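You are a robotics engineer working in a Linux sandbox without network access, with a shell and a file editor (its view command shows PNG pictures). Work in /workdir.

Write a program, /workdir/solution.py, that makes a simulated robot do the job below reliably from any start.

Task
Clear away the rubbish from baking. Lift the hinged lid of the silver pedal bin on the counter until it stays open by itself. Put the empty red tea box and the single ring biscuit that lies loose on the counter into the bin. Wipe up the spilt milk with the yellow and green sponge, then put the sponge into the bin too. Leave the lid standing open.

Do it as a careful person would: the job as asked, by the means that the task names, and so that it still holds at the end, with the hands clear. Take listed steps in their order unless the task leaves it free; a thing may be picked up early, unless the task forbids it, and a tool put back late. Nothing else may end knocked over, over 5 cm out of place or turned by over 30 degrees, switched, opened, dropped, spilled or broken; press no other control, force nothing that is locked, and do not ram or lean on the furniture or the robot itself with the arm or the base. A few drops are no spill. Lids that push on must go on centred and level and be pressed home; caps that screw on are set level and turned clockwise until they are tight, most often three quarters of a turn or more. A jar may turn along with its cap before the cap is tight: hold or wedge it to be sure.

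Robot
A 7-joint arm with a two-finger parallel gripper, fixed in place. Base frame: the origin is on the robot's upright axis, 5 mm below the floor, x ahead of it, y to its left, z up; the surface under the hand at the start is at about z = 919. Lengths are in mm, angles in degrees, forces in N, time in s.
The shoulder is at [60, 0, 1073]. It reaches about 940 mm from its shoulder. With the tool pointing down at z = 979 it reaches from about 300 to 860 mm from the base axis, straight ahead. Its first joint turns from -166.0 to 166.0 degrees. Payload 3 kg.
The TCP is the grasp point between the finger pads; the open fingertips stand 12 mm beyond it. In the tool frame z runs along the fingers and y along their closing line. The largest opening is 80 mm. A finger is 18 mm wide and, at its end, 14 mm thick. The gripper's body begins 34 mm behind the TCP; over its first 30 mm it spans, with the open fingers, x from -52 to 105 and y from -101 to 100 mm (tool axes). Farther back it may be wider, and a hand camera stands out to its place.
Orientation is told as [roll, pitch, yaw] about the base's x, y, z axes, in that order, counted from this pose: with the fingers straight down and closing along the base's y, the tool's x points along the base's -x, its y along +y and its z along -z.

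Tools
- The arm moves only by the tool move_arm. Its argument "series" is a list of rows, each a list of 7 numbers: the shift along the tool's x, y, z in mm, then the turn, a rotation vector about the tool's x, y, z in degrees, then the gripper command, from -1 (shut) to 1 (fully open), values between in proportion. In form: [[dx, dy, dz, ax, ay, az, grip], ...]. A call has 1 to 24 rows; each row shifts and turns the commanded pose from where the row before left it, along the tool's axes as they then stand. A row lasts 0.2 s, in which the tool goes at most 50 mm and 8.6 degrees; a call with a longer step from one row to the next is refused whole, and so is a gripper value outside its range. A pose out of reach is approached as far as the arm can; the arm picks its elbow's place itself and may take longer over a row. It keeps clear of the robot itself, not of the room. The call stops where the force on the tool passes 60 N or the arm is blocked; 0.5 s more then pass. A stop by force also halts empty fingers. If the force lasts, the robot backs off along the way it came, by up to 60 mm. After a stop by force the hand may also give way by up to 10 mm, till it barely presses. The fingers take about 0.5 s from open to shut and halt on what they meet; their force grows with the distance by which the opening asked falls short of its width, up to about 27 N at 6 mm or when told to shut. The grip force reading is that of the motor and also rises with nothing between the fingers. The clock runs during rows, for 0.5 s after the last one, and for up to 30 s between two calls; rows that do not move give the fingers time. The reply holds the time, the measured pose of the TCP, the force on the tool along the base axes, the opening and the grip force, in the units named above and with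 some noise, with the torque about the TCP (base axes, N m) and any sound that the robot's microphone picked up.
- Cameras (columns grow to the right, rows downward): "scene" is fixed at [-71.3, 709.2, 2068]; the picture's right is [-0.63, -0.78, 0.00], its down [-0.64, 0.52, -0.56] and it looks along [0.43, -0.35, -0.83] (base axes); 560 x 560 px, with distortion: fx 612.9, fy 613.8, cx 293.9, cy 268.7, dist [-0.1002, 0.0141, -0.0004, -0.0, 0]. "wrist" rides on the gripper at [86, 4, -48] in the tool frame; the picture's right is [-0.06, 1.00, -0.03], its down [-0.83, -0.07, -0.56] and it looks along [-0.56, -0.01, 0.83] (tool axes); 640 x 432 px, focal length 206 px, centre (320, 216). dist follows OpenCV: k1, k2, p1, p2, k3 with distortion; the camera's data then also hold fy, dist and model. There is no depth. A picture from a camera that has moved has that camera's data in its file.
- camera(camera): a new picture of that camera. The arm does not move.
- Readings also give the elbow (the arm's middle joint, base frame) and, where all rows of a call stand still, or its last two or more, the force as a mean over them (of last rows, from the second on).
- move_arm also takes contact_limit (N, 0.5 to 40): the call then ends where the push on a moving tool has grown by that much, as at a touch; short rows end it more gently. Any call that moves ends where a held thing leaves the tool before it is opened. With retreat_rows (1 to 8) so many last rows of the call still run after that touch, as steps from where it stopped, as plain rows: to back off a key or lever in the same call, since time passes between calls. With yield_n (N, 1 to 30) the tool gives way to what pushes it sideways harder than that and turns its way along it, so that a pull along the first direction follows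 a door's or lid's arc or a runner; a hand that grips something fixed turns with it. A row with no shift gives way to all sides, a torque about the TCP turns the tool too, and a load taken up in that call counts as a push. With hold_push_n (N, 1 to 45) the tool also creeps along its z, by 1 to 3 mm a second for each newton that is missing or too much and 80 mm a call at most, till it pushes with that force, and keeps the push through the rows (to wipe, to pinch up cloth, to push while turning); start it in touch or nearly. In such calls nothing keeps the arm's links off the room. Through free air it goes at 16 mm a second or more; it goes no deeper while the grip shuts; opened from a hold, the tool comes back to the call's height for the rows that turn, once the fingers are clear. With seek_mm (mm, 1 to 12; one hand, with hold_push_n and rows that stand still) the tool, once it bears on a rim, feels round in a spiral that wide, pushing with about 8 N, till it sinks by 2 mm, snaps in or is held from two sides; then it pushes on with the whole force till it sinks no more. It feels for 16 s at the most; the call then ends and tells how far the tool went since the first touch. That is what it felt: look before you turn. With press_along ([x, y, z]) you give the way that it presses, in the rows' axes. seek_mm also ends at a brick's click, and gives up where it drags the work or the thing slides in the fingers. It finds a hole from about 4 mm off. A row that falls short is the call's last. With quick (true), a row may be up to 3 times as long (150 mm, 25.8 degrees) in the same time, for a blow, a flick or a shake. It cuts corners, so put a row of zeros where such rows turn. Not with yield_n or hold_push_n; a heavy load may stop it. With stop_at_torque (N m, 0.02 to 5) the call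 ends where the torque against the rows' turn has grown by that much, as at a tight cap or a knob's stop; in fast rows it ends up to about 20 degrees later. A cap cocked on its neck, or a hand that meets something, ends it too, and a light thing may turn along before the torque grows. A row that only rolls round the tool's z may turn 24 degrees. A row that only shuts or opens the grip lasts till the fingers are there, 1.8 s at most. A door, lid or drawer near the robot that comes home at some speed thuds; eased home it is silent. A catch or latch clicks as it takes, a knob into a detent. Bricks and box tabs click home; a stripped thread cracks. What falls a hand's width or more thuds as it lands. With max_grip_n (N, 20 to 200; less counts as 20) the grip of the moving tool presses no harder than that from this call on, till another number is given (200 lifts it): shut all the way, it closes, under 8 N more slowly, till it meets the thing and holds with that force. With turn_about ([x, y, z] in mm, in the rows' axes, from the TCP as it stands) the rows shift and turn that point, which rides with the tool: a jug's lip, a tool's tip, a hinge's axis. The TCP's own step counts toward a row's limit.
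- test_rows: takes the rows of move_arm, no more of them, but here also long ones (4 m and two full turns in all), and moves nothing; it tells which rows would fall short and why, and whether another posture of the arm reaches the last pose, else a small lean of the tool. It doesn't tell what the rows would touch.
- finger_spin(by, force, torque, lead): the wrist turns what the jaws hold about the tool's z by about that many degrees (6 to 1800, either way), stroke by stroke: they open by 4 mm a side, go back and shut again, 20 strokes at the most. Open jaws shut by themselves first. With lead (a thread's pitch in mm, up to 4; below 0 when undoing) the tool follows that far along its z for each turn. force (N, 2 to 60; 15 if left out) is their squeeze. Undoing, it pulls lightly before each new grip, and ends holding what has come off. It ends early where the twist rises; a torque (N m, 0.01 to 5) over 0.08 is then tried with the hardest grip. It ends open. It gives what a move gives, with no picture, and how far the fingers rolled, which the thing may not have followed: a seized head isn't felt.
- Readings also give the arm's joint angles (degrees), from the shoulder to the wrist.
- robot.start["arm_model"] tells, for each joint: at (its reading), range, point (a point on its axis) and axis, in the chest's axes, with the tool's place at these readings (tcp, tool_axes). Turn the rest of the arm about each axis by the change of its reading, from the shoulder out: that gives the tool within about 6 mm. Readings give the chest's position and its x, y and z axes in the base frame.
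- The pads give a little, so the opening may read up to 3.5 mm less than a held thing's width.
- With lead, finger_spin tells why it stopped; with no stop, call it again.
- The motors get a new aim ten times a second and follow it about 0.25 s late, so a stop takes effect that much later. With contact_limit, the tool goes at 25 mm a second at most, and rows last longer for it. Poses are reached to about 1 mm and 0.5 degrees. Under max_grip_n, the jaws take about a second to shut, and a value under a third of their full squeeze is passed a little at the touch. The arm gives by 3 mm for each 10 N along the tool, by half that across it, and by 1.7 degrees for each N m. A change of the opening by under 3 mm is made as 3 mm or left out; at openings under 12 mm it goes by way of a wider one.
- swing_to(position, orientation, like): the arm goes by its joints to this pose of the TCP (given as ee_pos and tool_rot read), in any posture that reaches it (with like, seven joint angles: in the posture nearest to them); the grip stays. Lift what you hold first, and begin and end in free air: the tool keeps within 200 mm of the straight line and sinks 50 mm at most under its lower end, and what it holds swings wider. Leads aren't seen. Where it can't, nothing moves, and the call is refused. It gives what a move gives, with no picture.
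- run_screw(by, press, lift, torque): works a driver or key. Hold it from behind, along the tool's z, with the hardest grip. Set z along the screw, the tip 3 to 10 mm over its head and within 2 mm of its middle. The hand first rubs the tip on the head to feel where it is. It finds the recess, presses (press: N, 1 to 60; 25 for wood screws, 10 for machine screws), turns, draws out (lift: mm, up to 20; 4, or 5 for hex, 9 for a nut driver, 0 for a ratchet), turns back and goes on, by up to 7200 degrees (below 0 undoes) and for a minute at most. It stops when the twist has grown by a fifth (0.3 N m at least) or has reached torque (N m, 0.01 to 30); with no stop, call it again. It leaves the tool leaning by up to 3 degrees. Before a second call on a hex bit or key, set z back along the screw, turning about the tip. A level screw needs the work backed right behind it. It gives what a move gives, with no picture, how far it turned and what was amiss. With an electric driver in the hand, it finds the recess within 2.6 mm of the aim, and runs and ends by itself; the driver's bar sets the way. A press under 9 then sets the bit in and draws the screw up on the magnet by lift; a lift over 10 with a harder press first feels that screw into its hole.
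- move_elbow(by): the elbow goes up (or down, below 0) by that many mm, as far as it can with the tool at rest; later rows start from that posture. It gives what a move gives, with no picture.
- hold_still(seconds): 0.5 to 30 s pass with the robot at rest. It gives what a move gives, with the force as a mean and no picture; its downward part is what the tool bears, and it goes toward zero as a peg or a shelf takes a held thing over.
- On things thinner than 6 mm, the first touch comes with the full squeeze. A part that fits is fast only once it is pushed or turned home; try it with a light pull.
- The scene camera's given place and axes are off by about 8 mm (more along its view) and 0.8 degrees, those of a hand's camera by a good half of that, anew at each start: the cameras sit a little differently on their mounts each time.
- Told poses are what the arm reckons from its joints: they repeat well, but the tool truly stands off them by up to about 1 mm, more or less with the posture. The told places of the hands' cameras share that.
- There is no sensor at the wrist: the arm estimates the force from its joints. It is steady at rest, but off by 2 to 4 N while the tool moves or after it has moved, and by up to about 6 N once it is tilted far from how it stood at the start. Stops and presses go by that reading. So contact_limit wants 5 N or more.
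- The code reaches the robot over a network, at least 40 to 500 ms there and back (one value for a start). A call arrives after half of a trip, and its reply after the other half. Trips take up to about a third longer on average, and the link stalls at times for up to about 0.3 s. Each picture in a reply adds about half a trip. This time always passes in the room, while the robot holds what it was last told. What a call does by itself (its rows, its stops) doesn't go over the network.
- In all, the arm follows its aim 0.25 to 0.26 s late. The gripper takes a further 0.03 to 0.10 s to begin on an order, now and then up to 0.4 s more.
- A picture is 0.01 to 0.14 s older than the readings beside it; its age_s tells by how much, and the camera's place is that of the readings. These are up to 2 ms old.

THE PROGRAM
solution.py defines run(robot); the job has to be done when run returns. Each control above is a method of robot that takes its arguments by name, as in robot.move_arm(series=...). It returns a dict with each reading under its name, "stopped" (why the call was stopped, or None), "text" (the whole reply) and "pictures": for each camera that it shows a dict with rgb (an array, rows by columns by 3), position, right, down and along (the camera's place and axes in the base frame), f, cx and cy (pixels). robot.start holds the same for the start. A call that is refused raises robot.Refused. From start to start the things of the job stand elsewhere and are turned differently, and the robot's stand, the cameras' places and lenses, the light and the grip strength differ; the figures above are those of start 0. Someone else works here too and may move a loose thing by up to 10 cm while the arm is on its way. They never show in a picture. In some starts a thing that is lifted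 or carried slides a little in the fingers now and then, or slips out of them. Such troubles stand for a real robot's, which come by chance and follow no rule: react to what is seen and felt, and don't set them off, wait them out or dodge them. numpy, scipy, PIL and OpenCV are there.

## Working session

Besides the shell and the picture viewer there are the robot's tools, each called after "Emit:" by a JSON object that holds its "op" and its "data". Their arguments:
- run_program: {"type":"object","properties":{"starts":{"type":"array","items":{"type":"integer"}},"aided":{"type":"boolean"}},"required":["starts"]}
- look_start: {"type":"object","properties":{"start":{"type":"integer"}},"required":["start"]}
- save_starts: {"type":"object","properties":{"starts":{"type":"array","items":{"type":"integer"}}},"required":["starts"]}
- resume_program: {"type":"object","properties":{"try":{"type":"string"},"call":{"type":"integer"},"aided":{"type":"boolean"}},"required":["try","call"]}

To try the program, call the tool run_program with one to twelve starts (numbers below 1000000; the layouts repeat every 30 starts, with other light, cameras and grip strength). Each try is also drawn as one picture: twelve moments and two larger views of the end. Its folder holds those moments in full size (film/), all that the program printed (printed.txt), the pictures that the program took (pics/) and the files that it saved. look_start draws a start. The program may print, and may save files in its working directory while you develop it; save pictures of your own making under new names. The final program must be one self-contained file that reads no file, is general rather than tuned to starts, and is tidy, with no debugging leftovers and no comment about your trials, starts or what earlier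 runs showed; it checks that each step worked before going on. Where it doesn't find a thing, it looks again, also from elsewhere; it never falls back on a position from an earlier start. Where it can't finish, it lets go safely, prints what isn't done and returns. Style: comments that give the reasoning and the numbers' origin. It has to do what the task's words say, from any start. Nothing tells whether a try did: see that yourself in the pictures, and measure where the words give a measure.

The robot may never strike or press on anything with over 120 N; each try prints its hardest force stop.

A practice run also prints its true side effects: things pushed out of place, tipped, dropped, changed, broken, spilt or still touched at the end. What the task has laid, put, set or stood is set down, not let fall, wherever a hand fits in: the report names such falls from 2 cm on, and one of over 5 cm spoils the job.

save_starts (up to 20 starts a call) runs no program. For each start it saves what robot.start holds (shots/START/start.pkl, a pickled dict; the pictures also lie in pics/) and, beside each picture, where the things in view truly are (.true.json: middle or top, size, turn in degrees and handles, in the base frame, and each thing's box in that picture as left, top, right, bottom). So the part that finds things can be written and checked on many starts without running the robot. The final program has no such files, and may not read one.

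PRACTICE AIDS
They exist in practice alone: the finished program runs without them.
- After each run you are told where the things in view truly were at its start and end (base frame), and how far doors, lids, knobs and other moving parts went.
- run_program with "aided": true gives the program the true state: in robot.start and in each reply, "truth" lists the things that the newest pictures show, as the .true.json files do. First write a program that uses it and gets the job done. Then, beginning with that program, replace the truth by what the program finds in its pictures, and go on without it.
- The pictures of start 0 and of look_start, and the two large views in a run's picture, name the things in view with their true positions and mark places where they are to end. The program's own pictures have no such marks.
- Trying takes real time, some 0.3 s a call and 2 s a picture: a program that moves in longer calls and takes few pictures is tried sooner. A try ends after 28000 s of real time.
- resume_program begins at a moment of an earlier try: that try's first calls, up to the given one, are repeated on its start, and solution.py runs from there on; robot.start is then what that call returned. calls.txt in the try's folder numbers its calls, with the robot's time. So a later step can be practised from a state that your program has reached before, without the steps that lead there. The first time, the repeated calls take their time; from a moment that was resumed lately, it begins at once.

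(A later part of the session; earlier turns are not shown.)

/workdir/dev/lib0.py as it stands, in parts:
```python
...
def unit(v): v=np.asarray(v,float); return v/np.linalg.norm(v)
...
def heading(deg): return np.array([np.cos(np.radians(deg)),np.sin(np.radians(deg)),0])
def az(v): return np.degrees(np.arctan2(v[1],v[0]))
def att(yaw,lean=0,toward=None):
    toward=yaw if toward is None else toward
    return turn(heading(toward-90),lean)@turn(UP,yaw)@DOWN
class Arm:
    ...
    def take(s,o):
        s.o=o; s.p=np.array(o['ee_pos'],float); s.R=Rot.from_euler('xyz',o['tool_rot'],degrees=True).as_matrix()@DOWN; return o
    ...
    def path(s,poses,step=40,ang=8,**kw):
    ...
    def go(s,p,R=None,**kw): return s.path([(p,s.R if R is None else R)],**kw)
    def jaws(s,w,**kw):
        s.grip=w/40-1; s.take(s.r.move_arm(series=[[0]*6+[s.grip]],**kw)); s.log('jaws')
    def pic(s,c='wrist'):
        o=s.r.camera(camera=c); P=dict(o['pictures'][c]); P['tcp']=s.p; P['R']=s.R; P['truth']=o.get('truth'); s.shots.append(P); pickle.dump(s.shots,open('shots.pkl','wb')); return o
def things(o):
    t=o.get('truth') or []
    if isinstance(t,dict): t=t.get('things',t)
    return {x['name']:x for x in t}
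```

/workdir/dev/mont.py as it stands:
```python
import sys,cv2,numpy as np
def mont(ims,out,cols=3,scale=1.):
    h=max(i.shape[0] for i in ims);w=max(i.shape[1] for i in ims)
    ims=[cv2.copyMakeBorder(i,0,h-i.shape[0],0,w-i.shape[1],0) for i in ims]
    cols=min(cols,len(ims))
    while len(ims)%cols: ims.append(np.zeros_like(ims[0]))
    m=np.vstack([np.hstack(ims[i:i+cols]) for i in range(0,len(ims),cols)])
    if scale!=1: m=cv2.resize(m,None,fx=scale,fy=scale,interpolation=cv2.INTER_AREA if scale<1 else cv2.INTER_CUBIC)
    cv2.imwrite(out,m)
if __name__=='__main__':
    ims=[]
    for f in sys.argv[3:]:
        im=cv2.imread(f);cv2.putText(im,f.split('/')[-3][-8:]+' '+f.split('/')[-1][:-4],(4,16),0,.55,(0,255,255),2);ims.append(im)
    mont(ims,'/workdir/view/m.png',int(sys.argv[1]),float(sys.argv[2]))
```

View /workdir/view/m.png

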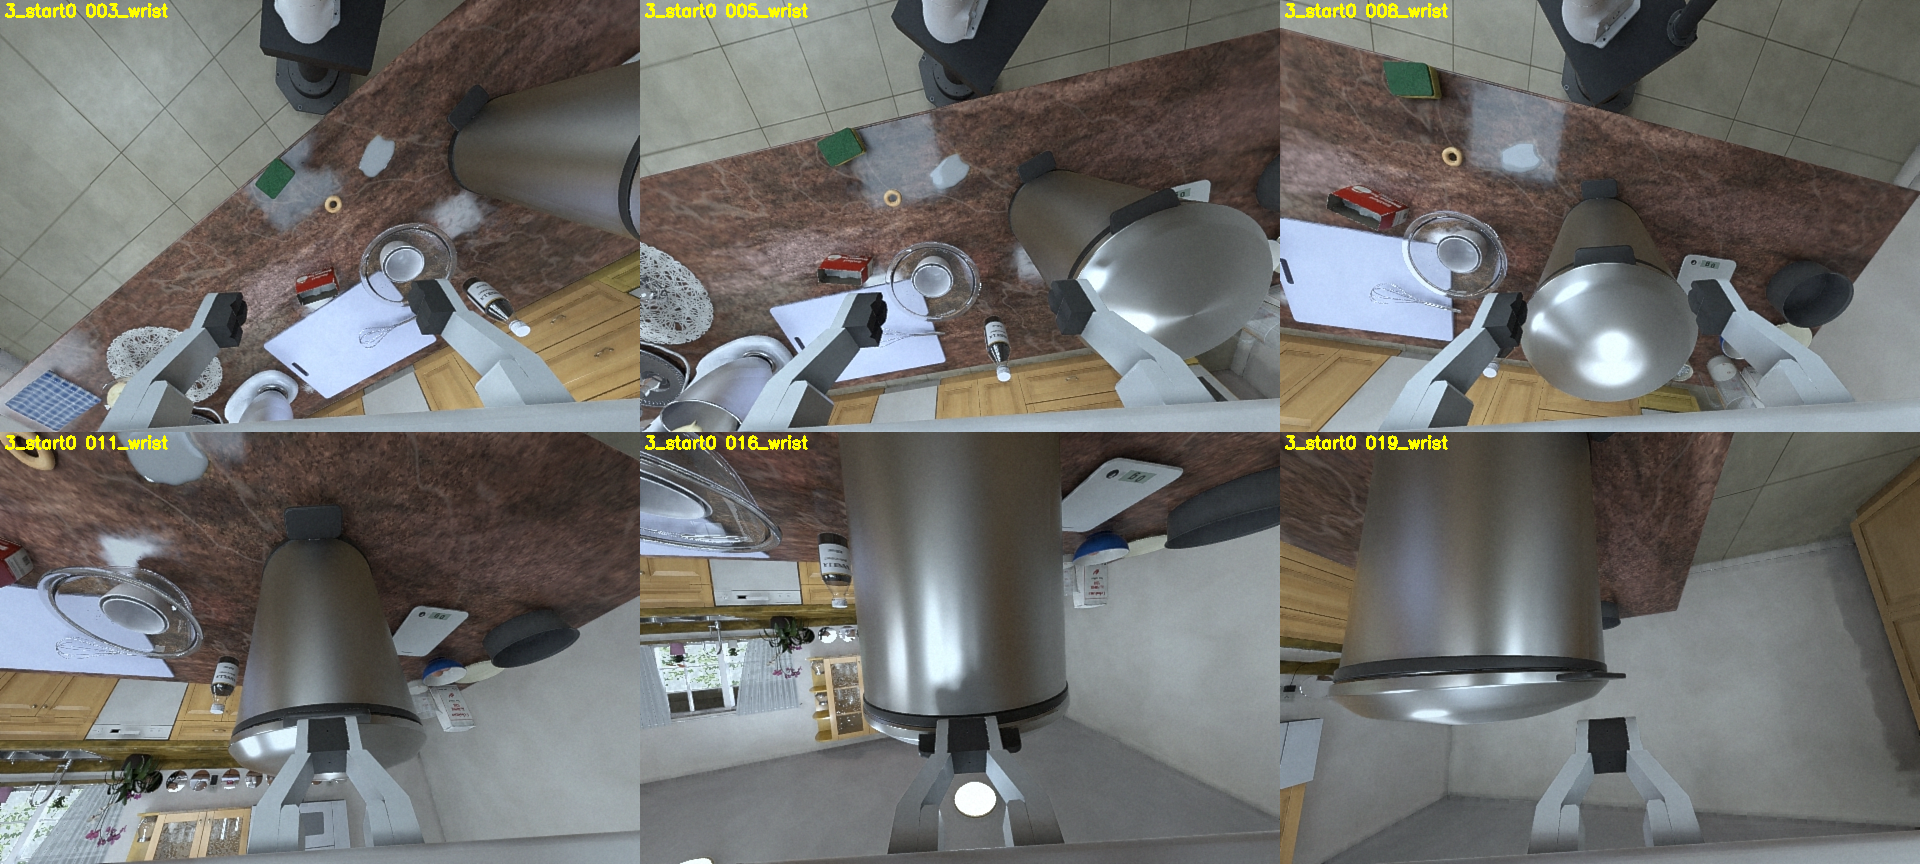

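```bash
cd /workdir; cat dev/lib0.py > solution.py; cat >> solution.py <<'E'
def run(robot):
    a=Arm(robot); T=things(robot.start); L=T['pedal bin lid']; c=np.array(L['centre']); h=np.array(L['handles'][0]); pv=np.array(L['pivot'])
    f=unit((pv-h)*[1,1,0]); fa=az(f)
    a.log=lambda tag='':None
    a.go([a.p[0],a.p[1],1420]); a.jaws(0)
    def pose(th,rad):
        R=att(fa,60+max(th,0)*.3); tip=pv+rad*(-f*np.cos(np.radians(th))+UP*np.sin(np.radians(th)))
        return tip-R@np.array([-9,0,12.]),R
    p,R=pose(-6,259)
    a.path([(p-f*50+UP*120,att(fa,30)),(p-f*40,R)]); a.go(p,R,step=10)
    def st(tag): print(tag,things(a.o).get('pedal bin lid',{}).get('now'),a.o['wrist_force'],a.o['joint angles'],a.o['stopped'])
    th=-6
    for t in(0,20,15,45,40,60,55,70,65,78,73,84,79,88,83,92,85):
        a.path([pose(x,257) for x in np.linspace(th,t,int(abs(t-th)/3)+2)[1:]]); th=t; o=a.pic(); a.o['truth']=o['truth']; st(t)
    a.go(a.p-f*120); a.jaws(80); a.pic(); 
    a.go(c-f*150+UP*150,att(fa,10)); a.pic(); a.pic('scene')
    a.go(c-f*10+UP*100,att(fa,-10)); a.pic(); a.pic('scene'); st('over')
    a.go(c+UP*10,att(fa,0)); a.pic(); a.pic('scene'); st('over')
    a.go(c-UP*200,att(fa,0),contact_limit=8); a.pic(); a.pic('scene'); st('in'); print(a.p)
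    a.go(c+UP*100,att(fa,0));
E
```

```text
(no output)
```

Emit:
{"op": "run_program", "data": {"starts": [0], "aided": true}}

```text
start 0: the program ran to its end; ended at 53 s after 54 calls; force stops 0; side effects: sponge was laid on the spill, not wiped over it; picture: runs/004_start0/film.png
truly, at the start (base frame, mm): pedal bin lid middle [335.0, 554.0, 1282.0], turned to -0.0 degrees (shut 0.0, open 94.0); ring biscuit middle [559.0, 159.0, 926.0], turned 114.0 degrees; pedal bin middle [335.0, 554.0, 1092.0], turned -27.0 degrees; tea box middle [819.0, 157.0, 957.0], turned 119.0 degrees; sponge middle [512.0, -10.0, 936.0]
truly, at the end (base frame, mm): pedal bin lid middle [402.0, 687.0, 1393.0], turned to 94.0 degrees (shut 0.0, open 94.0); pedal bin middle [335.0, 555.0, 1092.0], turned -27.0 degrees; tea box middle [819.0, 157.0, 957.0], turned 119.0 degrees; sponge middle [512.0, -10.0, 936.0]; pedal middle [268.0, 421.0, 958.0], turned to -0.0 degrees (shut 0.0, open 6.0)
truly, parts that move: pedal bin lid turns from 0 (shut) to 94 (open) degrees: -0 at the start, -0 to 94 on the way, 94 at the end; pedal turns from 0 (shut) to 6 (open) degrees: -0 at the start, -0 to -0 on the way, -0 at the end
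0 0.9 [-1.4, 0.6, -0.8] [47.0, -40.6, 19.6, 149.9, 41.7, 11.2, -31.1] None
20 19.7 [-1.6, 0.5, 0.7] [43.7, -39.8, 19.6, 140.1, 39.0, 13.9, -28.3] None
15 14.9 [-0.3, -0.1, 2.1] [45.3, -40.7, 19.1, 143.1, 39.7, 13.3, -29.4] None
45 44.6 [-2.6, 0.8, 2.0] [40.3, -28.3, 21.5, 122.6, 35.3, 11.8, -26.1] None
40 39.5 [-2.5, 1.3, 2.1] [41.7, -30.9, 20.6, 126.6, 36.3, 11.7, -26.9] None
60 59.5 [-2.7, 1.0, 2.0] [35.3, -18.0, 26.6, 110.7, 30.2, 8.2, -22.6] None
55 54.4 [-2.9, 0.0, 1.0] [37.6, -21.7, 24.4, 115.1, 32.6, 8.9, -24.3] None
70 69.6 [-3.6, 1.0, 1.8] [28.4, -10.1, 34.0, 102.2, 20.4, 5.8, -15.4] None
65 64.6 [-3.3, 1.4, 2.3] [33.7, -13.9, 28.8, 106.5, 28.1, 6.5, -21.3] None
78 77.6 [-3.0, 1.1, 3.7] [23.1, -2.4, 40.2, 95.5, 6.6, 3.3, -5.4] None
73 77.6 [-2.4, 1.3, 2.8] [26.2, -7.3, 36.7, 99.9, 17.4, 4.1, -12.8] None
84 84.0 [-3.2, 0.0, 2.8] [19.0, 5.4, 45.0, 88.3, -19.0, 2.8, 15.1] None
79 84.1 [-3.1, -0.1, 2.1] [12.9, -1.3, 50.9, 94.5, 6.2, 2.5, -5.4] None
88 88.3 [-2.8, -0.2, 1.8] [20.5, 10.9, 45.1, 82.4, -35.0, 4.2, 27.5] None
83 88.3 [-3.2, 0.4, 0.0] [8.2, 5.6, 56.1, 89.6, -20.4, 2.1, 16.1] None
92 93.4 [-2.6, 1.0, 2.2] [26.6, 15.4, 40.3, 76.9, -41.5, 4.3, 31.2] None
85 94.0 [-2.1, 1.8, 2.8] [14.6, 7.5, 49.8, 86.7, -28.8, 3.2, 23.3] None
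over 94.0 [0.7, 2.1, 0.8] [41.6, 29.5, 53.2, 30.5, -28.8, 129.2, 9.2] None
over 94.0 [1.0, -0.2, -0.5] [22.3, 24.8, 60.2, 63.9, -22.1, 102.5, 11.6] None
time: 49.9
ee_pos: [334.2, 558.9, 1109.3]
tool_rot: [0.2, -1.1, 63.1]
wrist_force: [-0.4, 0.7, 0.9]
torque: [-0.07, -0.05, 0.09]
gripper_width: 80.0
grasp_force: 0.1
joint angles: [10.7, 20.3, 60.9, 98.3, -18.6, 71.3, 12.8]
elbow: [190.8, 98.1, 1356.0]
joints allow a turn about the tool's z of: [110.0, -240.0]
the forearm leant on something, up to 65 N
chest position: [-0.0, -0.1, 1073.0]
chest axes: [[1.0, 0.0, -0.0001], [0.0, 1.0, 0.0001], [0.0001, -0.0001, 1.0]]
hardest press of base, trunk or arm so far: 63 N
stops so far: 1
stopped in row 6: the arm was blocked (forearm on something outside); the commanded pose is now the measured one
in 94.0 [-0.4, 0.7, 0.9] [10.7, 20.3, 60.9, 98.3, -18.6, 71.3, 12.8] stopped in row 6: the arm was blocked (forearm on something outside); the commanded pose is now the measured one
[ 334.2  558.9 1109.3]
```

```bash
cd /workdir; ls runs/004_start0/pics/*.png | tail -12; python3 dev/mont.py 3 0.9 $(ls runs/004_start0/pics/*.png | tail -9 | sed -n '1p;2p;4p;6p;8p;9p')
```

```text
runs/004_start0/pics/039_wrist.png
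runs/004_start0/pics/041_wrist.png
runs/004_start0/pics/043_wrist.png
runs/004_start0/pics/047_wrist.png
runs/004_start0/pics/049_wrist.png
runs/004_start0/pics/050_scene.png
runs/004_start0/pics/052_wrist.png
runs/004_start0/pics/053_scene.png
runs/004_start0/pics/055_wrist.png
runs/004_start0/pics/056_scene.png
runs/004_start0/pics/059_wrist.png
runs/004_start0/pics/060_scene.png
```

View /workdir/view/m.png

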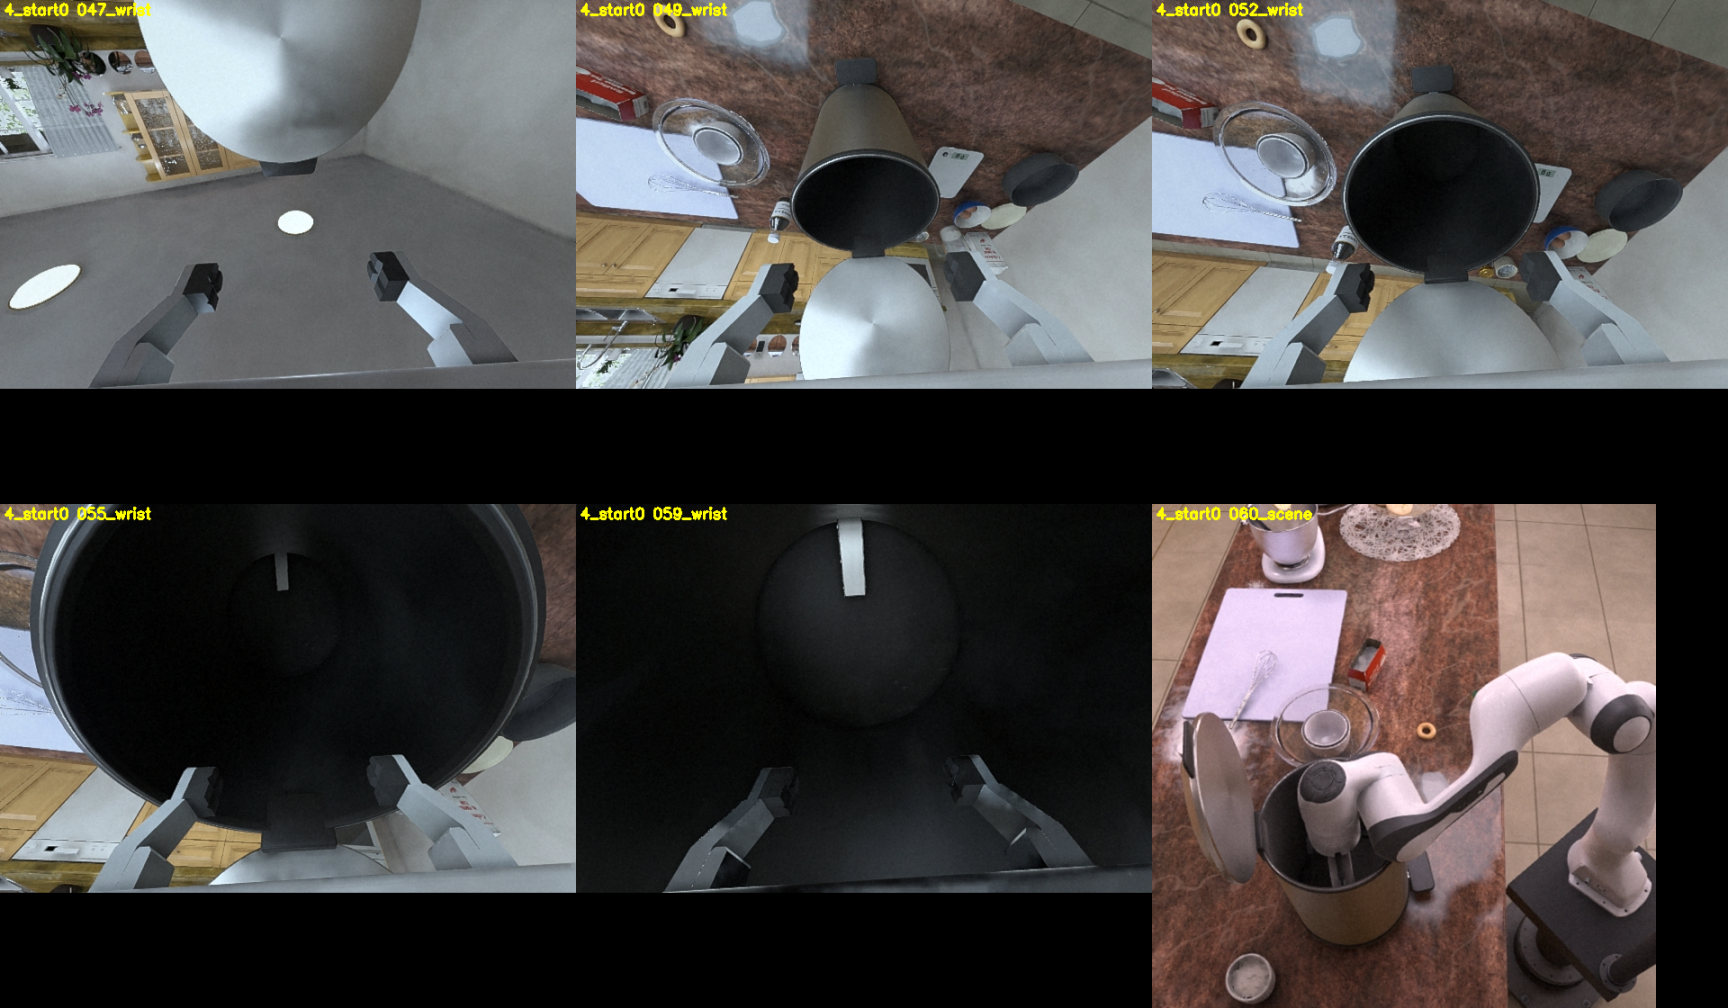

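```bash
cd /workdir; python3 - <<'E'
import pickle,numpy as np
S=pickle.load(open('runs/003_start0/shots.pkl','rb'))
for P,uv in zip(S,[[(377,157),(388,138),(368,177),(360,157),(394,150)],[(309,171)],[(241,157)]]):
  for u,v in uv:
    d=np.array(P['along'])+np.array(P['right'])*(u-320)/206+np.array(P['down'])*(v-216)/206
    print(P['position']+d*(919-P['position'][2])/d[2])
E
cat dev/lib0.py > solution.py; cat >> solution.py <<'E'
def run(robot):
    a=Arm(robot); T=things(robot.start); L=T['pedal bin lid']; c=np.array(L['centre']); h=np.array(L['handles'][0]); pv=np.array(L['pivot'])
    f=unit((pv-h)*[1,1,0]); fa=az(f); z0=T['pedal bin']['foot_top_z'][0]
    a.log=lambda tag='':None
    a.go([a.p[0],a.p[1],1420]); a.jaws(0)
    def pose(th,rad):
        R=att(fa,55+max(th,0)*.25); tip=pv+rad*(-f*np.cos(np.radians(th))+UP*np.sin(np.radians(th)))
        return tip-R@np.array([-9,0,12.]),R
    p,R=pose(-6,259)
    a.path([(p-f*50+UP*120,att(fa,30)),(p-f*40,R)]); a.go(p,R,step=10)
    def st(tag): print(tag,a.o['ee_pos'],a.o['wrist_force'],a.o['gripper_width'],a.o['grasp_force'],[l for l in a.o['text'].split('\n')[9:] if not l.startswith(('chest','joints all'))])
    a.path([pose(x,257) for x in np.linspace(-4,90,24)]); a.go(a.p-f*200-UP*50,att(fa,30)); a.jaws(80)
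    def hover(p): return np.array([p[0],p[1],1400.])
    def drop(z):
        a.go(SH+heading(az(a.p-SH))*500+UP*330); a.go(hover(c),att(fa)); a.pic(); a.go([c[0],c[1],z]); st('in'); a.jaws(80); st('open'); a.take(robot.hold_still(seconds=.6)); st('still'); a.pic(); a.go(hover(c)); a.go(hover(c-f*200))
    p=np.array(T['tea box']['centre']); R=att(T['tea box']['yaw']-180)
    a.go([600,100,1300],R); a.go(p+UP*120,R); a.pic(); a.go(p+UP*15,contact_limit=8); st('box'); a.pic()
    for w in(70,65,62,59,56,53): a.jaws(w); st(w)
    a.pic(); a.go(a.p+UP*100); st('lift'); a.pic(); drop(1250)
    p=np.array(T['ring biscuit']['centre']); R=att(20)
    a.go(p+UP*400,R); a.go(p+UP*120,R); a.pic(); a.go(p+UP*20); a.go(p-UP*10,contact_limit=6,step=2); st('touch'); a.go(a.p+UP*4); a.jaws(0,max_grip_n=20); st('bis'); a.pic(); a.go(a.p+UP*100); st('lift'); a.pic(); drop(1250)
    p=np.array(T['sponge']['centre']); R=att(-31.5)
    a.go(p+UP*400,R); a.go(p+UP*120,R); a.pic(); a.go([p[0],p[1],z0+23]); 
    for w in(60,54,48,42,0): a.jaws(w); st(w)
    a.pic(); a.go(a.p+UP*100); st('lift'); a.pic()
    m=np.array([447,252,z0+23.]); R=att(30); x=heading(30); y=heading(120)
    a.go(m+UP*150+x*70,R); a.pic()
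    a.go(m-x*90+UP*20); a.go(m-x*90-UP*10,contact_limit=6,step=2); st('down'); a.pic()
    for i in range(3):
        a.go(a.p+x*180*(-1)**i,step=15); st('wipe'); q=a.p; a.pic(); a.go(q+UP*40); a.go(m+UP*150+x*70); a.pic(); a.go(q+UP*30); a.go(q,step=8)
    a.go(a.p+UP*100); drop(1250); a.pic('scene')
E
```

```text
[409.0557916  250.39308287 919.        ]
[357.79812573 266.74066857 919.        ]
[465.01839376 239.23978444 919.        ]
[416.63396985 205.18943433 919.        ]
[384.10521213 290.6607765  919.        ]
[405.09018861 245.75745616 919.        ]
[404.99211243 245.68583198 919.        ]
```

```bash
cd /workdir; sed -i 's/m=np.array(\[447,252/m=np.array([408,248/' solution.py
```

```text
(no output)
```

Emit:
{"op": "run_program", "data": {"starts": [0], "aided": true}}

```text
start 0: the program ran to its end; ended at 141 s after 98 calls; force stops 0; side effects: sponge was dropped, not set down; sponge was let fall 19 cm into its place; picture: runs/005_start0/film.png
truly, at the start (base frame, mm): pedal bin lid middle [335.0, 554.0, 1282.0], turned to -0.0 degrees (shut 0.0, open 94.0); ring biscuit middle [559.0, 159.0, 926.0], turned 114.0 degrees; pedal bin middle [335.0, 554.0, 1092.0], turned -27.0 degrees; tea box middle [819.0, 157.0, 957.0], turned 119.0 degrees; sponge middle [512.0, -10.0, 936.0]
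truly, at the end (base frame, mm): pedal bin lid middle [398.0, 679.0, 1394.0], turned to 90.1 degrees (shut 0.0, open 94.0); pedal bin middle [335.0, 554.0, 1092.0], turned -27.0 degrees; tea box middle [333.0, 554.0, 981.0], turned -137.0 degrees; sponge middle [331.0, 550.0, 1035.0]; pedal middle [268.0, 420.0, 958.0], turned to -0.0 degrees (shut 0.0, open 6.0)
truly, parts that move: pedal bin lid turns from 0 (shut) to 94 (open) degrees: -0 at the start, -0 to 90.1 on the way, 90.1 at the end; pedal turns from 0 (shut) to 6 (open) degrees: -0 at the start, -0 to -0 on the way, -0 at the end; spice drawer slides from 0 (shut) to 380 (open) mm: 0 at the start, 0 to 0 on the way, 0 at the end
position: [-0.1, -0.0, 1073.0]
chest axes: [[1.0, 0.0, 0.0], [0.0, 1.0, 0.0], [0.0, 0.0, 1.0]]
stopped in row 10: the force on the tool changed by as much as was asked; the commanded pose now lies on the row's line, as far along as the tool got
touch [559.1, 158.9, 931.3] [0.4, -0.4, 0.1] 80.0 0.1 ["stopped in row 10: the force on the tool changed by as much as was asked; the commanded pose now lies on the row's line, as far along as the tool got"]
bis [559.1, 159.0, 935.5] [0.0, 0.1, -0.2] 47.6 16.4 ['elbow: [177.8, 26.1, 1376.0]']
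lift [558.7, 159.0, 1035.1] [-0.2, 0.6, -0.3] 47.6 16.0 []
in [334.1, 552.4, 1249.7] [-0.3, 1.0, 0.8] 47.6 16.3 []
open [334.3, 553.6, 1249.8] [-0.1, 1.4, 1.3] 79.6 0.1 ['elbow: [158.1, 119.1, 1360.8]', 'heard: thud']
still [334.2, 553.6, 1249.8] [-0.2, 1.2, 1.2] 79.6 0.1 ['elbow: [158.1, 119.1, 1360.8]']
60 [511.5, -9.3, 942.0] [-0.6, 0.1, 0.8] 60.8 2.1 ['elbow: [117.1, 3.1, 1394.8]']
54 [511.5, -9.4, 942.2] [-0.6, 0.1, 1.0] 55.2 3.7 ['elbow: [117.1, 3.1, 1394.8]']
48 [511.5, -9.4, 942.4] [-0.6, 0.0, 1.1] 48.8 5.4 ['elbow: [117.1, 3.1, 1394.8]']
42 [511.6, -9.4, 942.0] [-0.8, 0.1, 2.1] 43.6 6.7 ['elbow: [117.1, 3.1, 1394.8]']
0 [511.6, -9.5, 942.4] [-0.9, 0.2, 2.5] 28.0 12.8 ['elbow: [117.1, 3.1, 1394.8]']
lift [511.5, -9.8, 1042.3] [0.9, -0.8, 0.7] 26.0 15.2 []
time: 102.0
ee_pos: [329.8, 203.7, 941.2]
tool_rot: [-0.2, 0.0, 29.9]
wrist_force: [-0.6, -0.1, 3.3]
torque: [-0.01, 0.07, 0.0]
gripper_width: 26.4
grasp_force: 15.3
joint angles: [18.5, -25.8, 21.3, 165.1, 13.9, 39.9, -2.7]
elbow: [-14.0, 7.0, 1390.9]
joints allow a turn about the tool's z of: [130.0, -260.0]
chest position: [-0.1, -0.0, 1073.0]
chest axes: [[1.0, 0.0, 0.0], [0.0, 1.0, 0.0], [0.0, 0.0, 1.0]]
stopped in row 15: the force on the tool changed by as much as was asked; the commanded pose now lies on the row's line, as far along as the tool got
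down [329.8, 203.7, 941.2] [-0.6, -0.1, 3.3] 26.4 15.3 ["stopped in row 15: the force on the tool changed by as much as was asked; the commanded pose now lies on the row's line, as far along as the tool got"]
wipe [485.8, 292.1, 941.1] [0.0, 0.9, 2.7] 26.4 15.2 []
wipe [329.5, 201.6, 942.1] [0.7, 0.0, 2.2] 26.4 14.6 []
wipe [485.1, 292.2, 942.4] [-0.6, -0.1, 3.1] 26.4 14.4 []
in [333.5, 554.1, 1251.1] [0.2, 0.8, 1.3] 26.0 14.2 []
open [334.0, 554.2, 1250.3] [0.4, 1.2, 0.8] 80.0 0.1 ['elbow: [163.9, 118.9, 1359.1]', 'heard: thud']
still [334.0, 554.2, 1250.2] [0.5, 1.2, 0.8] 80.0 0.0 ['elbow: [163.9, 118.9, 1359.1]']
```

```bash
cd /workdir; head -14 runs/005_start0/printed.txt; ls runs/005_start0/pics/*wrist.png | wc -l;  python3 dev/mont.py 5 0.6 $(ls runs/005_start0/pics/*wrist.png | tail -n +2 | head -30)
```

```text
box [819.4, 157.9, 972.4] [0.5, 0.1, -0.4] 80.0 0.1 []
70 [819.4, 157.9, 972.5] [0.2, -0.1, -0.6] 70.0 0.0 ['elbow: [357.0, 31.9, 1205.0]']
65 [819.4, 157.9, 972.4] [0.3, -0.1, -0.7] 64.8 0.0 ['elbow: [357.0, 31.9, 1205.0]']
62 [819.4, 157.9, 972.5] [0.1, -0.2, -0.6] 62.0 0.1 ['elbow: [357.0, 31.9, 1205.0]']
59 [819.4, 157.9, 972.5] [0.7, 0.0, -0.6] 60.8 5.3 ['elbow: [357.0, 31.9, 1205.0]']
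56 [819.4, 158.0, 972.5] [-0.2, -0.2, -0.1] 60.0 16.7 ['elbow: [357.0, 31.9, 1205.0]']
53 [819.4, 157.9, 972.5] [-0.1, -0.2, 0.4] 59.6 25.4 ['elbow: [357.0, 31.9, 1205.0]']
lift [819.2, 157.6, 1072.0] [0.7, 0.9, -1.1] 59.6 25.7 []
in [334.1, 552.4, 1250.3] [0.5, -0.1, -0.6] 59.2 25.3 []
open [333.9, 553.0, 1249.8] [0.7, 0.5, 0.3] 80.0 0.0 ['elbow: [171.0, 113.9, 1358.1]', 'heard: thud']
still [334.0, 553.0, 1249.8] [0.8, 0.5, 0.3] 80.0 0.1 ['elbow: [171.0, 113.9, 1358.1]']
time: 60.9
ee_pos: [559.1, 158.9, 931.3]
tool_rot: [0.0, 0.0, 20.0]
25
```

View /workdir/view/m.png

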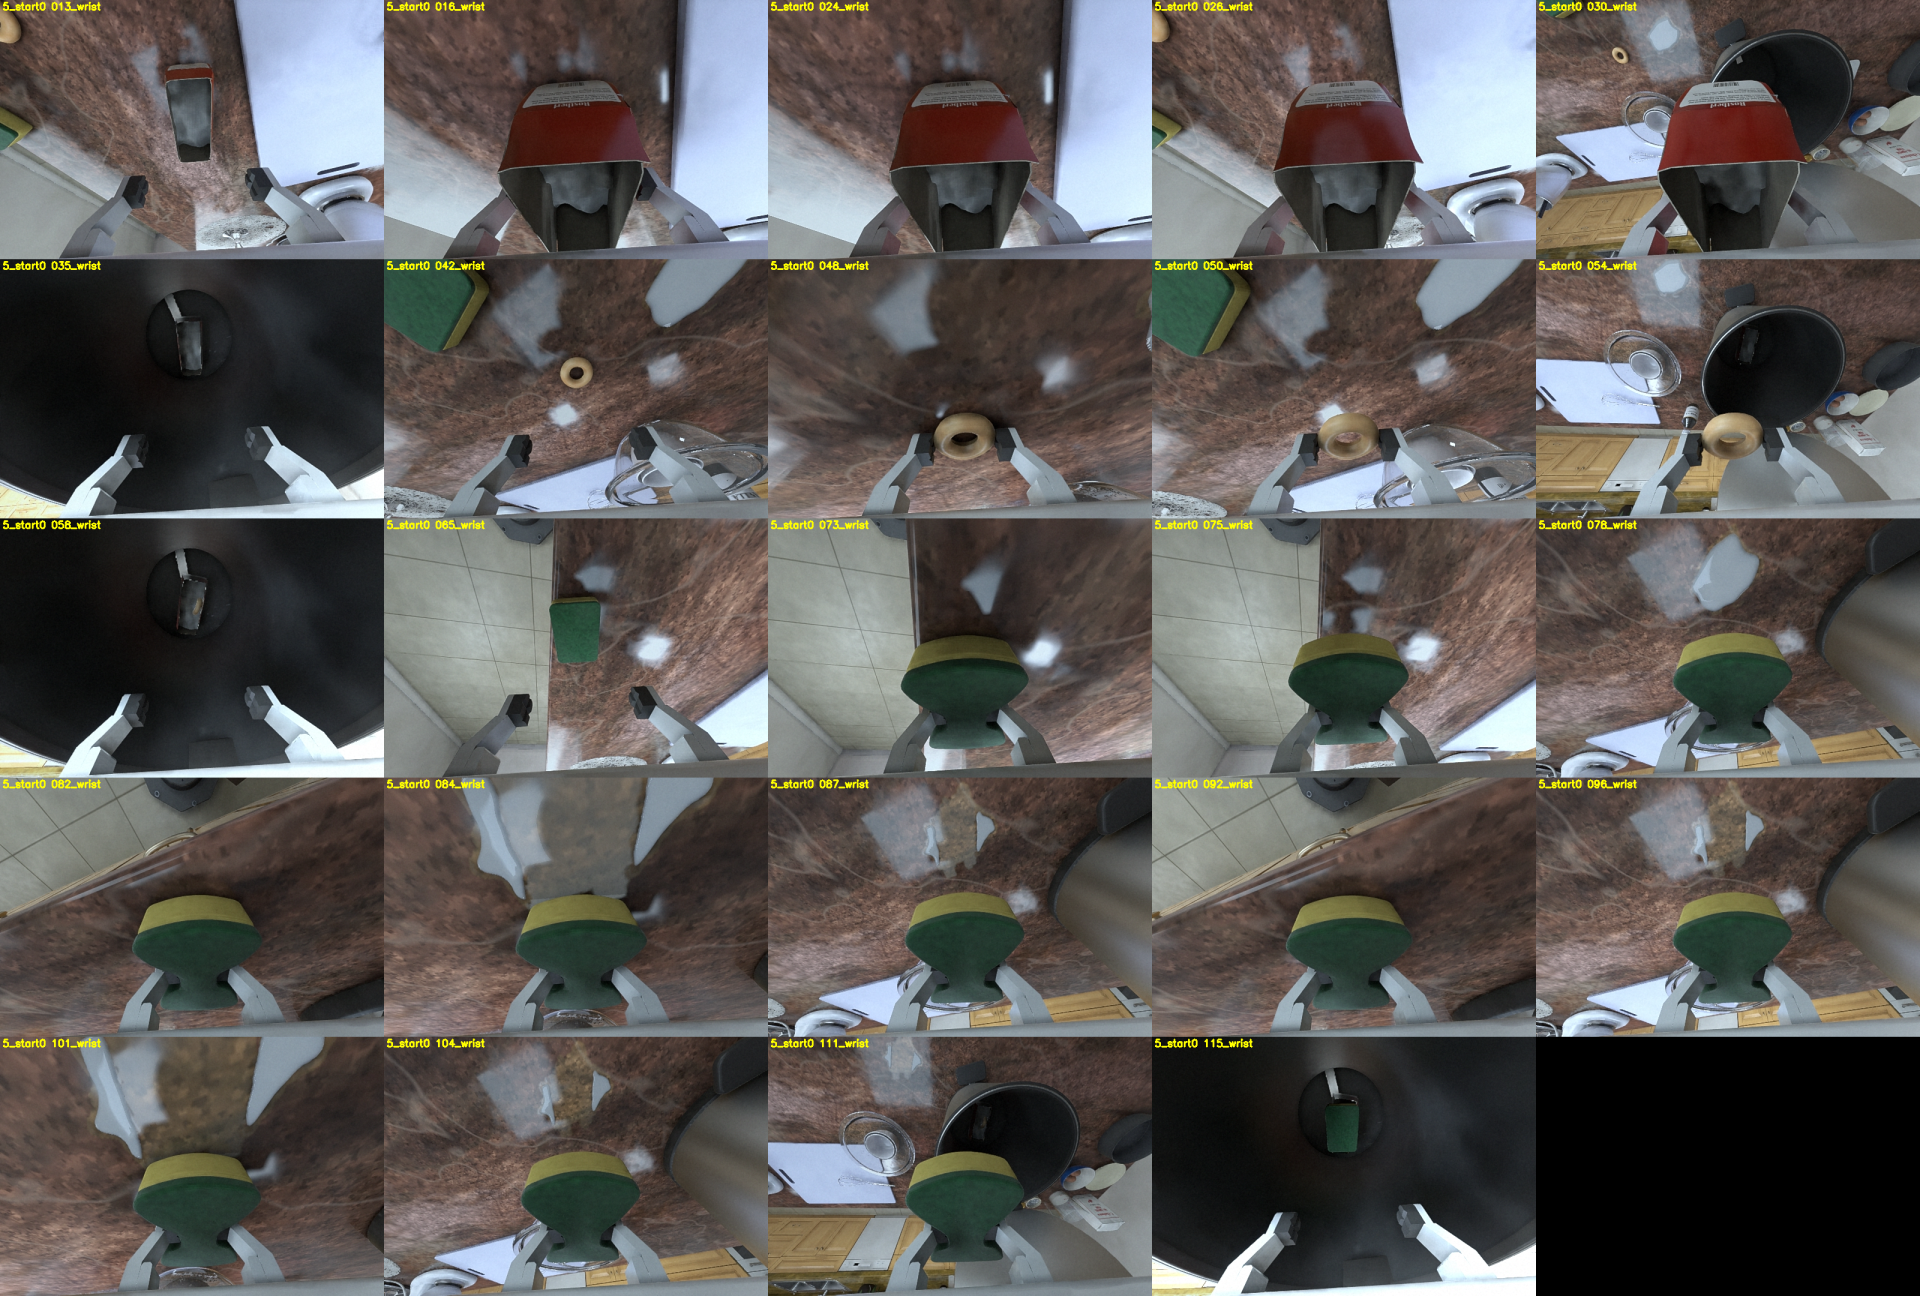

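```bash
cd /workdir; tail -14 runs/005_start0/calls.txt; head -14 runs/005_start0/calls.txt; cat dev/lib0.py > solution.py; cat >> solution.py <<'E'
def run(robot):
    a=Arm(robot); c=np.array([335,554,1282.]); fa=63.4; f=heading(fa)
    a.log=lambda tag='':None
    def st(tag): print(tag,a.o['ee_pos'],a.o['wrist_force'],a.o['gripper_width'],a.o['joint angles'],[l for l in a.o['text'].split('\n')[9:] if not l.startswith(('chest','joints all'))])
    a.go([c[0],c[1],1125],att(fa)); st('in'); a.pic(); a.jaws(80); st('open'); a.pic(); a.go([c[0],c[1],1400])
E
```

```text
85 123.3 s camera
86 124.7 s move_arm
87 126.1 s move_arm
88 127.2 s move_arm
89 129.8 s move_arm
90 132.3 s move_arm
91 132.4 s camera
92 134.2 s move_arm
93 135.3 s move_arm
94 136.5 s hold_still
95 136.5 s camera
96 138.3 s move_arm
97 141.1 s move_arm
98 141.2 s camera
1 1.1 s move_arm
2 2.3 s move_arm
3 6.2 s move_arm
4 7.5 s move_arm
5 13.1 s move_arm
6 15.7 s move_arm
7 17.6 s move_arm
8 21.3 s move_arm
9 23.8 s move_arm
10 23.8 s camera
11 28.6 s move_arm
12 28.6 s camera
13 29.6 s move_arm
14 30.6 s move_arm
```

Emit:
{"op": "resume_program", "data": {"try": "005_start0", "call": 111, "aided": true}}

```text
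refused: call: 1 to 98 in that try
```

Emit:
{"op": "resume_program", "data": {"try": "005_start0", "call": 91, "aided": true}}

```text
start 0: the program ran to its end; ended at 138 s after 5 calls; force stops 1, the hardest at 81 N; side effects: sponge was dropped, not set down; sponge was let fall 21 cm into its place; picture: runs/006_start0/film.png
truly, at the start (base frame, mm): pedal bin lid middle [335.0, 554.0, 1282.0], turned to -0.0 degrees (shut 0.0, open 94.0); ring biscuit middle [559.0, 159.0, 926.0], turned 114.0 degrees; pedal bin middle [335.0, 554.0, 1092.0], turned -27.0 degrees; tea box middle [819.0, 157.0, 957.0], turned 119.0 degrees; sponge middle [512.0, -10.0, 936.0]
truly, at the end (base frame, mm): pedal bin lid middle [402.0, 687.0, 1393.0], turned to 94.0 degrees (shut 0.0, open 94.0); pedal bin middle [339.0, 553.0, 1092.0], turned -25.0 degrees; tea box middle [337.0, 551.0, 981.0], turned -136.0 degrees; sponge middle [394.0, 536.0, 976.0]; pedal middle [275.0, 417.0, 958.0], turned to -0.0 degrees (shut 0.0, open 6.0)
truly, parts that move: pedal bin lid turns from 0 (shut) to 94 (open) degrees: -0 at the start, -0 to 94 on the way, 94 at the end; pedal turns from 0 (shut) to 6 (open) degrees: -0 at the start, -0 to -0 on the way, -0 at the end
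time: 134.7
ee_pos: [354.9, 527.8, 1218.6]
tool_rot: [-7.1, -1.4, 59.3]
wrist_force: [1.4, 1.0, 0.1]
torque: [-0.09, 0.32, -0.01]
gripper_width: 26.0
grasp_force: 14.6
joint angles: [27.3, 9.5, 39.7, 87.6, -13.3, 84.7, 8.5]
elbow: [138.0, 100.1, 1374.0]
joints allow a turn about the tool's z of: [110.0, -240.0]
chest position: [-0.1, -0.2, 1073.0]
chest axes: [[1.0, 0.0, 0.0], [0.0, 1.0, 0.0002], [0.0, -0.0002, 1.0]]
stops so far: 1, the hardest at 81 N
stopped in row 8: the force on the tool passed its limit at 81 N (the readings are from after the stop); the commanded pose is now the measured one
in [354.9, 527.8, 1218.6] [1.4, 1.0, 0.1] 26.0 [27.3, 9.5, 39.7, 87.6, -13.3, 84.7, 8.5] ['stops so far: 1, the hardest at 81 N', 'stopped in row 8: the force on the tool passed its limit at 81 N (the readings are from after the stop); the commanded pose is now the measured one']
open [354.6, 527.8, 1218.1] [-0.2, 0.5, 0.8] 80.0 [27.4, 9.5, 39.7, 87.6, -13.6, 84.8, 8.8] ['elbow: [138.0, 100.1, 1374.0]', 'heard: thud', 'stops so far: 1, the hardest at 81 N']
```

```bash
cd /workdir; python3 - <<'E'
import pickle,numpy as np
from scipy.spatial.transform import Rotation as Rot
S=pickle.load(open('runs/005_start0/shots.pkl','rb'))
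for i in (4,9,22,23): print(S[i]['tcp'],Rot.from_matrix(S[i]['R']@np.diag([-1,1,-1.])).as_euler('xyz',degrees=True))
E
python3 - <<'E'
import cv2,numpy as np
ims=[]
for s,(x,y) in [(2,(90,50)),(7,(190,180)),(9,(240,170)),(22,(80,120)),(11,(230,180)),(21,(120,140))]:
    im=cv2.imread(f'/workdir/shots/{s}/pics/000_scene.png')[y:y+220,x:x+220]; ims.append(cv2.resize(im,None,fx=2.3,fy=2.3,interpolation=cv2.INTER_CUBIC))
cv2.imwrite('/workdir/view/m.png',np.vstack([np.hstack(ims[:3]),np.hstack(ims[3:])]))
E
```

```text
[ 370.   479.2 1399.3] [ 0.1 -0.2 42.6]
[ 372.7  478.7 1398.4] [-0.1 -0.1 55.4]
[ 374.   476.6 1398.9] [ 0.   0.  53.5]
[ 334.   554.2 1250.2] [ 0.   0.1 53.5]
```

View /workdir/view/m.png

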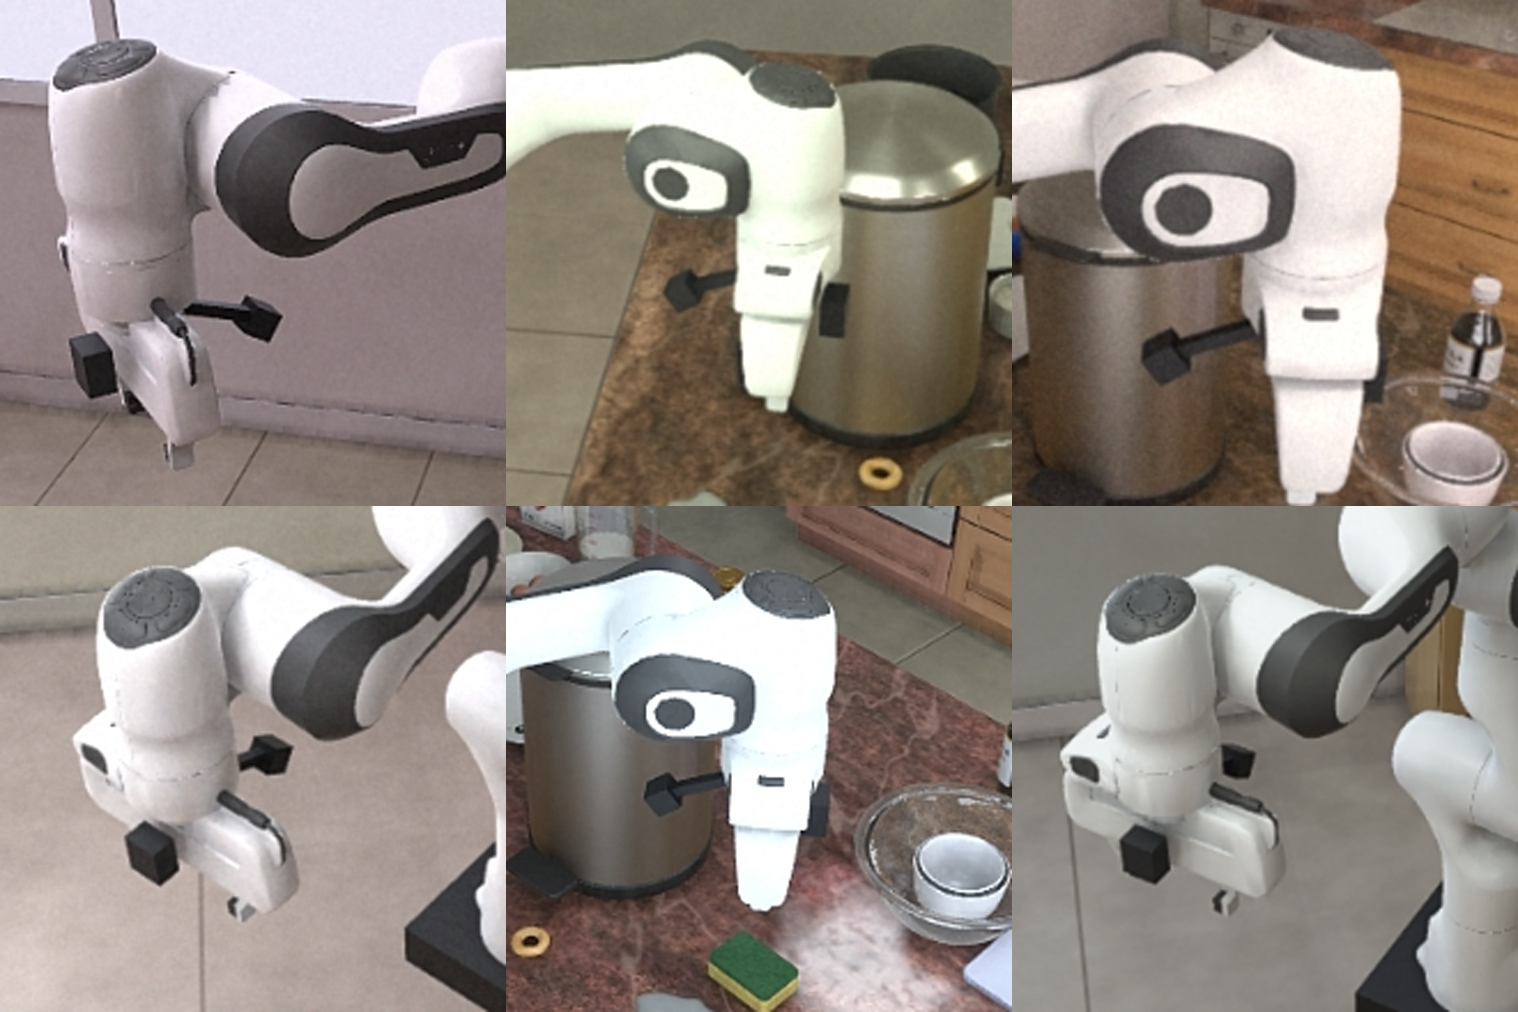

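```bash
cd /workdir; cat dev/lib0.py > solution.py; cat >> solution.py <<'E'
def run(robot):
    a=Arm(robot); c=np.array([335,554,1282.]); fa=63.4; f=heading(fa)
    a.log=lambda tag='':None
    def st(tag): print(tag,a.o['ee_pos'],a.o['wrist_force'],a.o['gripper_width'],a.o['joint angles'],[l for l in a.o['text'].split('\n')[9:] if not l.startswith(('chest','joints all'))])
    if a.grip>0: a.go(a.p+UP*10); return
    a.go([c[0],c[1],1300],att(fa))
    a.go([c[0],c[1],1122],att(fa),step=15); st('in'); a.pic(); a.jaws(80); st('open'); a.pic(); a.go([c[0],c[1],1340])
E
```

```text
(no output)
```

Emit:
{"op": "resume_program", "data": {"try": "005_start0", "call": 91}}

```text
start 0: the program ran to its end; ended at 140 s after 6 calls; force stops 0; side effects: sponge was dropped, not set down; sponge was let fall 6 cm into its place; picture: runs/007_start0/film.png
truly, at the start (base frame, mm): pedal bin lid middle [335.0, 554.0, 1282.0], turned to -0.0 degrees (shut 0.0, open 94.0); ring biscuit middle [559.0, 159.0, 926.0], turned 114.0 degrees; pedal bin middle [335.0, 554.0, 1092.0], turned -27.0 degrees; tea box middle [819.0, 157.0, 957.0], turned 119.0 degrees; sponge middle [512.0, -10.0, 936.0]
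truly, at the end (base frame, mm): pedal bin lid middle [398.0, 679.0, 1394.0], turned to 90.1 degrees (shut 0.0, open 94.0); pedal bin middle [335.0, 554.0, 1092.0], turned -27.0 degrees; tea box middle [333.0, 554.0, 981.0], turned -137.0 degrees; sponge middle [334.0, 554.0, 1035.0]; pedal middle [268.0, 420.0, 958.0], turned to -0.0 degrees (shut 0.0, open 6.0)
truly, parts that move: pedal bin lid turns from 0 (shut) to 94 (open) degrees: -0 at the start, -0 to 90.1 on the way, 90.1 at the end; pedal turns from 0 (shut) to 6 (open) degrees: -0 at the start, -0 to -0 on the way, -0 at the end
in [334.3, 554.7, 1122.0] [0.7, -0.2, 0.1] 26.0 [26.2, 13.8, 41.7, 97.2, -9.6, 72.5, 6.4] []
open [334.3, 554.7, 1121.8] [0.8, -0.2, 0.1] 80.0 [26.2, 13.8, 41.7, 97.2, -9.6, 72.5, 6.4] ['elbow: [157.0, 109.1, 1365.0]']
```

Emit:
{"op": "resume_program", "data": {"try": "005_start0", "call": 30}}

```text
start 0: the program ran to its end; ended at 52 s after 1 calls; force stops 0; side effects: sponge was laid on the spill, not wiped over it; picture: runs/008_start0/film.png
truly, at the start (base frame, mm): pedal bin lid middle [335.0, 554.0, 1282.0], turned to -0.0 degrees (shut 0.0, open 94.0); ring biscuit middle [559.0, 159.0, 926.0], turned 114.0 degrees; pedal bin middle [335.0, 554.0, 1092.0], turned -27.0 degrees; tea box middle [819.0, 157.0, 957.0], turned 119.0 degrees; sponge middle [512.0, -10.0, 936.0]
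truly, at the end (base frame, mm): pedal bin lid middle [398.0, 679.0, 1394.0], turned to 90.1 degrees (shut 0.0, open 94.0); ring biscuit middle [559.0, 159.0, 926.0], turned 114.0 degrees; pedal bin middle [335.0, 554.0, 1092.0], turned -27.0 degrees; tea box middle [333.0, 554.0, 981.0], turned -137.0 degrees; sponge middle [512.0, -10.0, 936.0]
truly, parts that move: pedal bin lid turns from 0 (shut) to 94 (open) degrees: -0 at the start, -0 to 90.1 on the way, 90.1 at the end; pedal turns from 0 (shut) to 6 (open) degrees: -0 at the start, -0 to -0 on the way, -0 at the end
```

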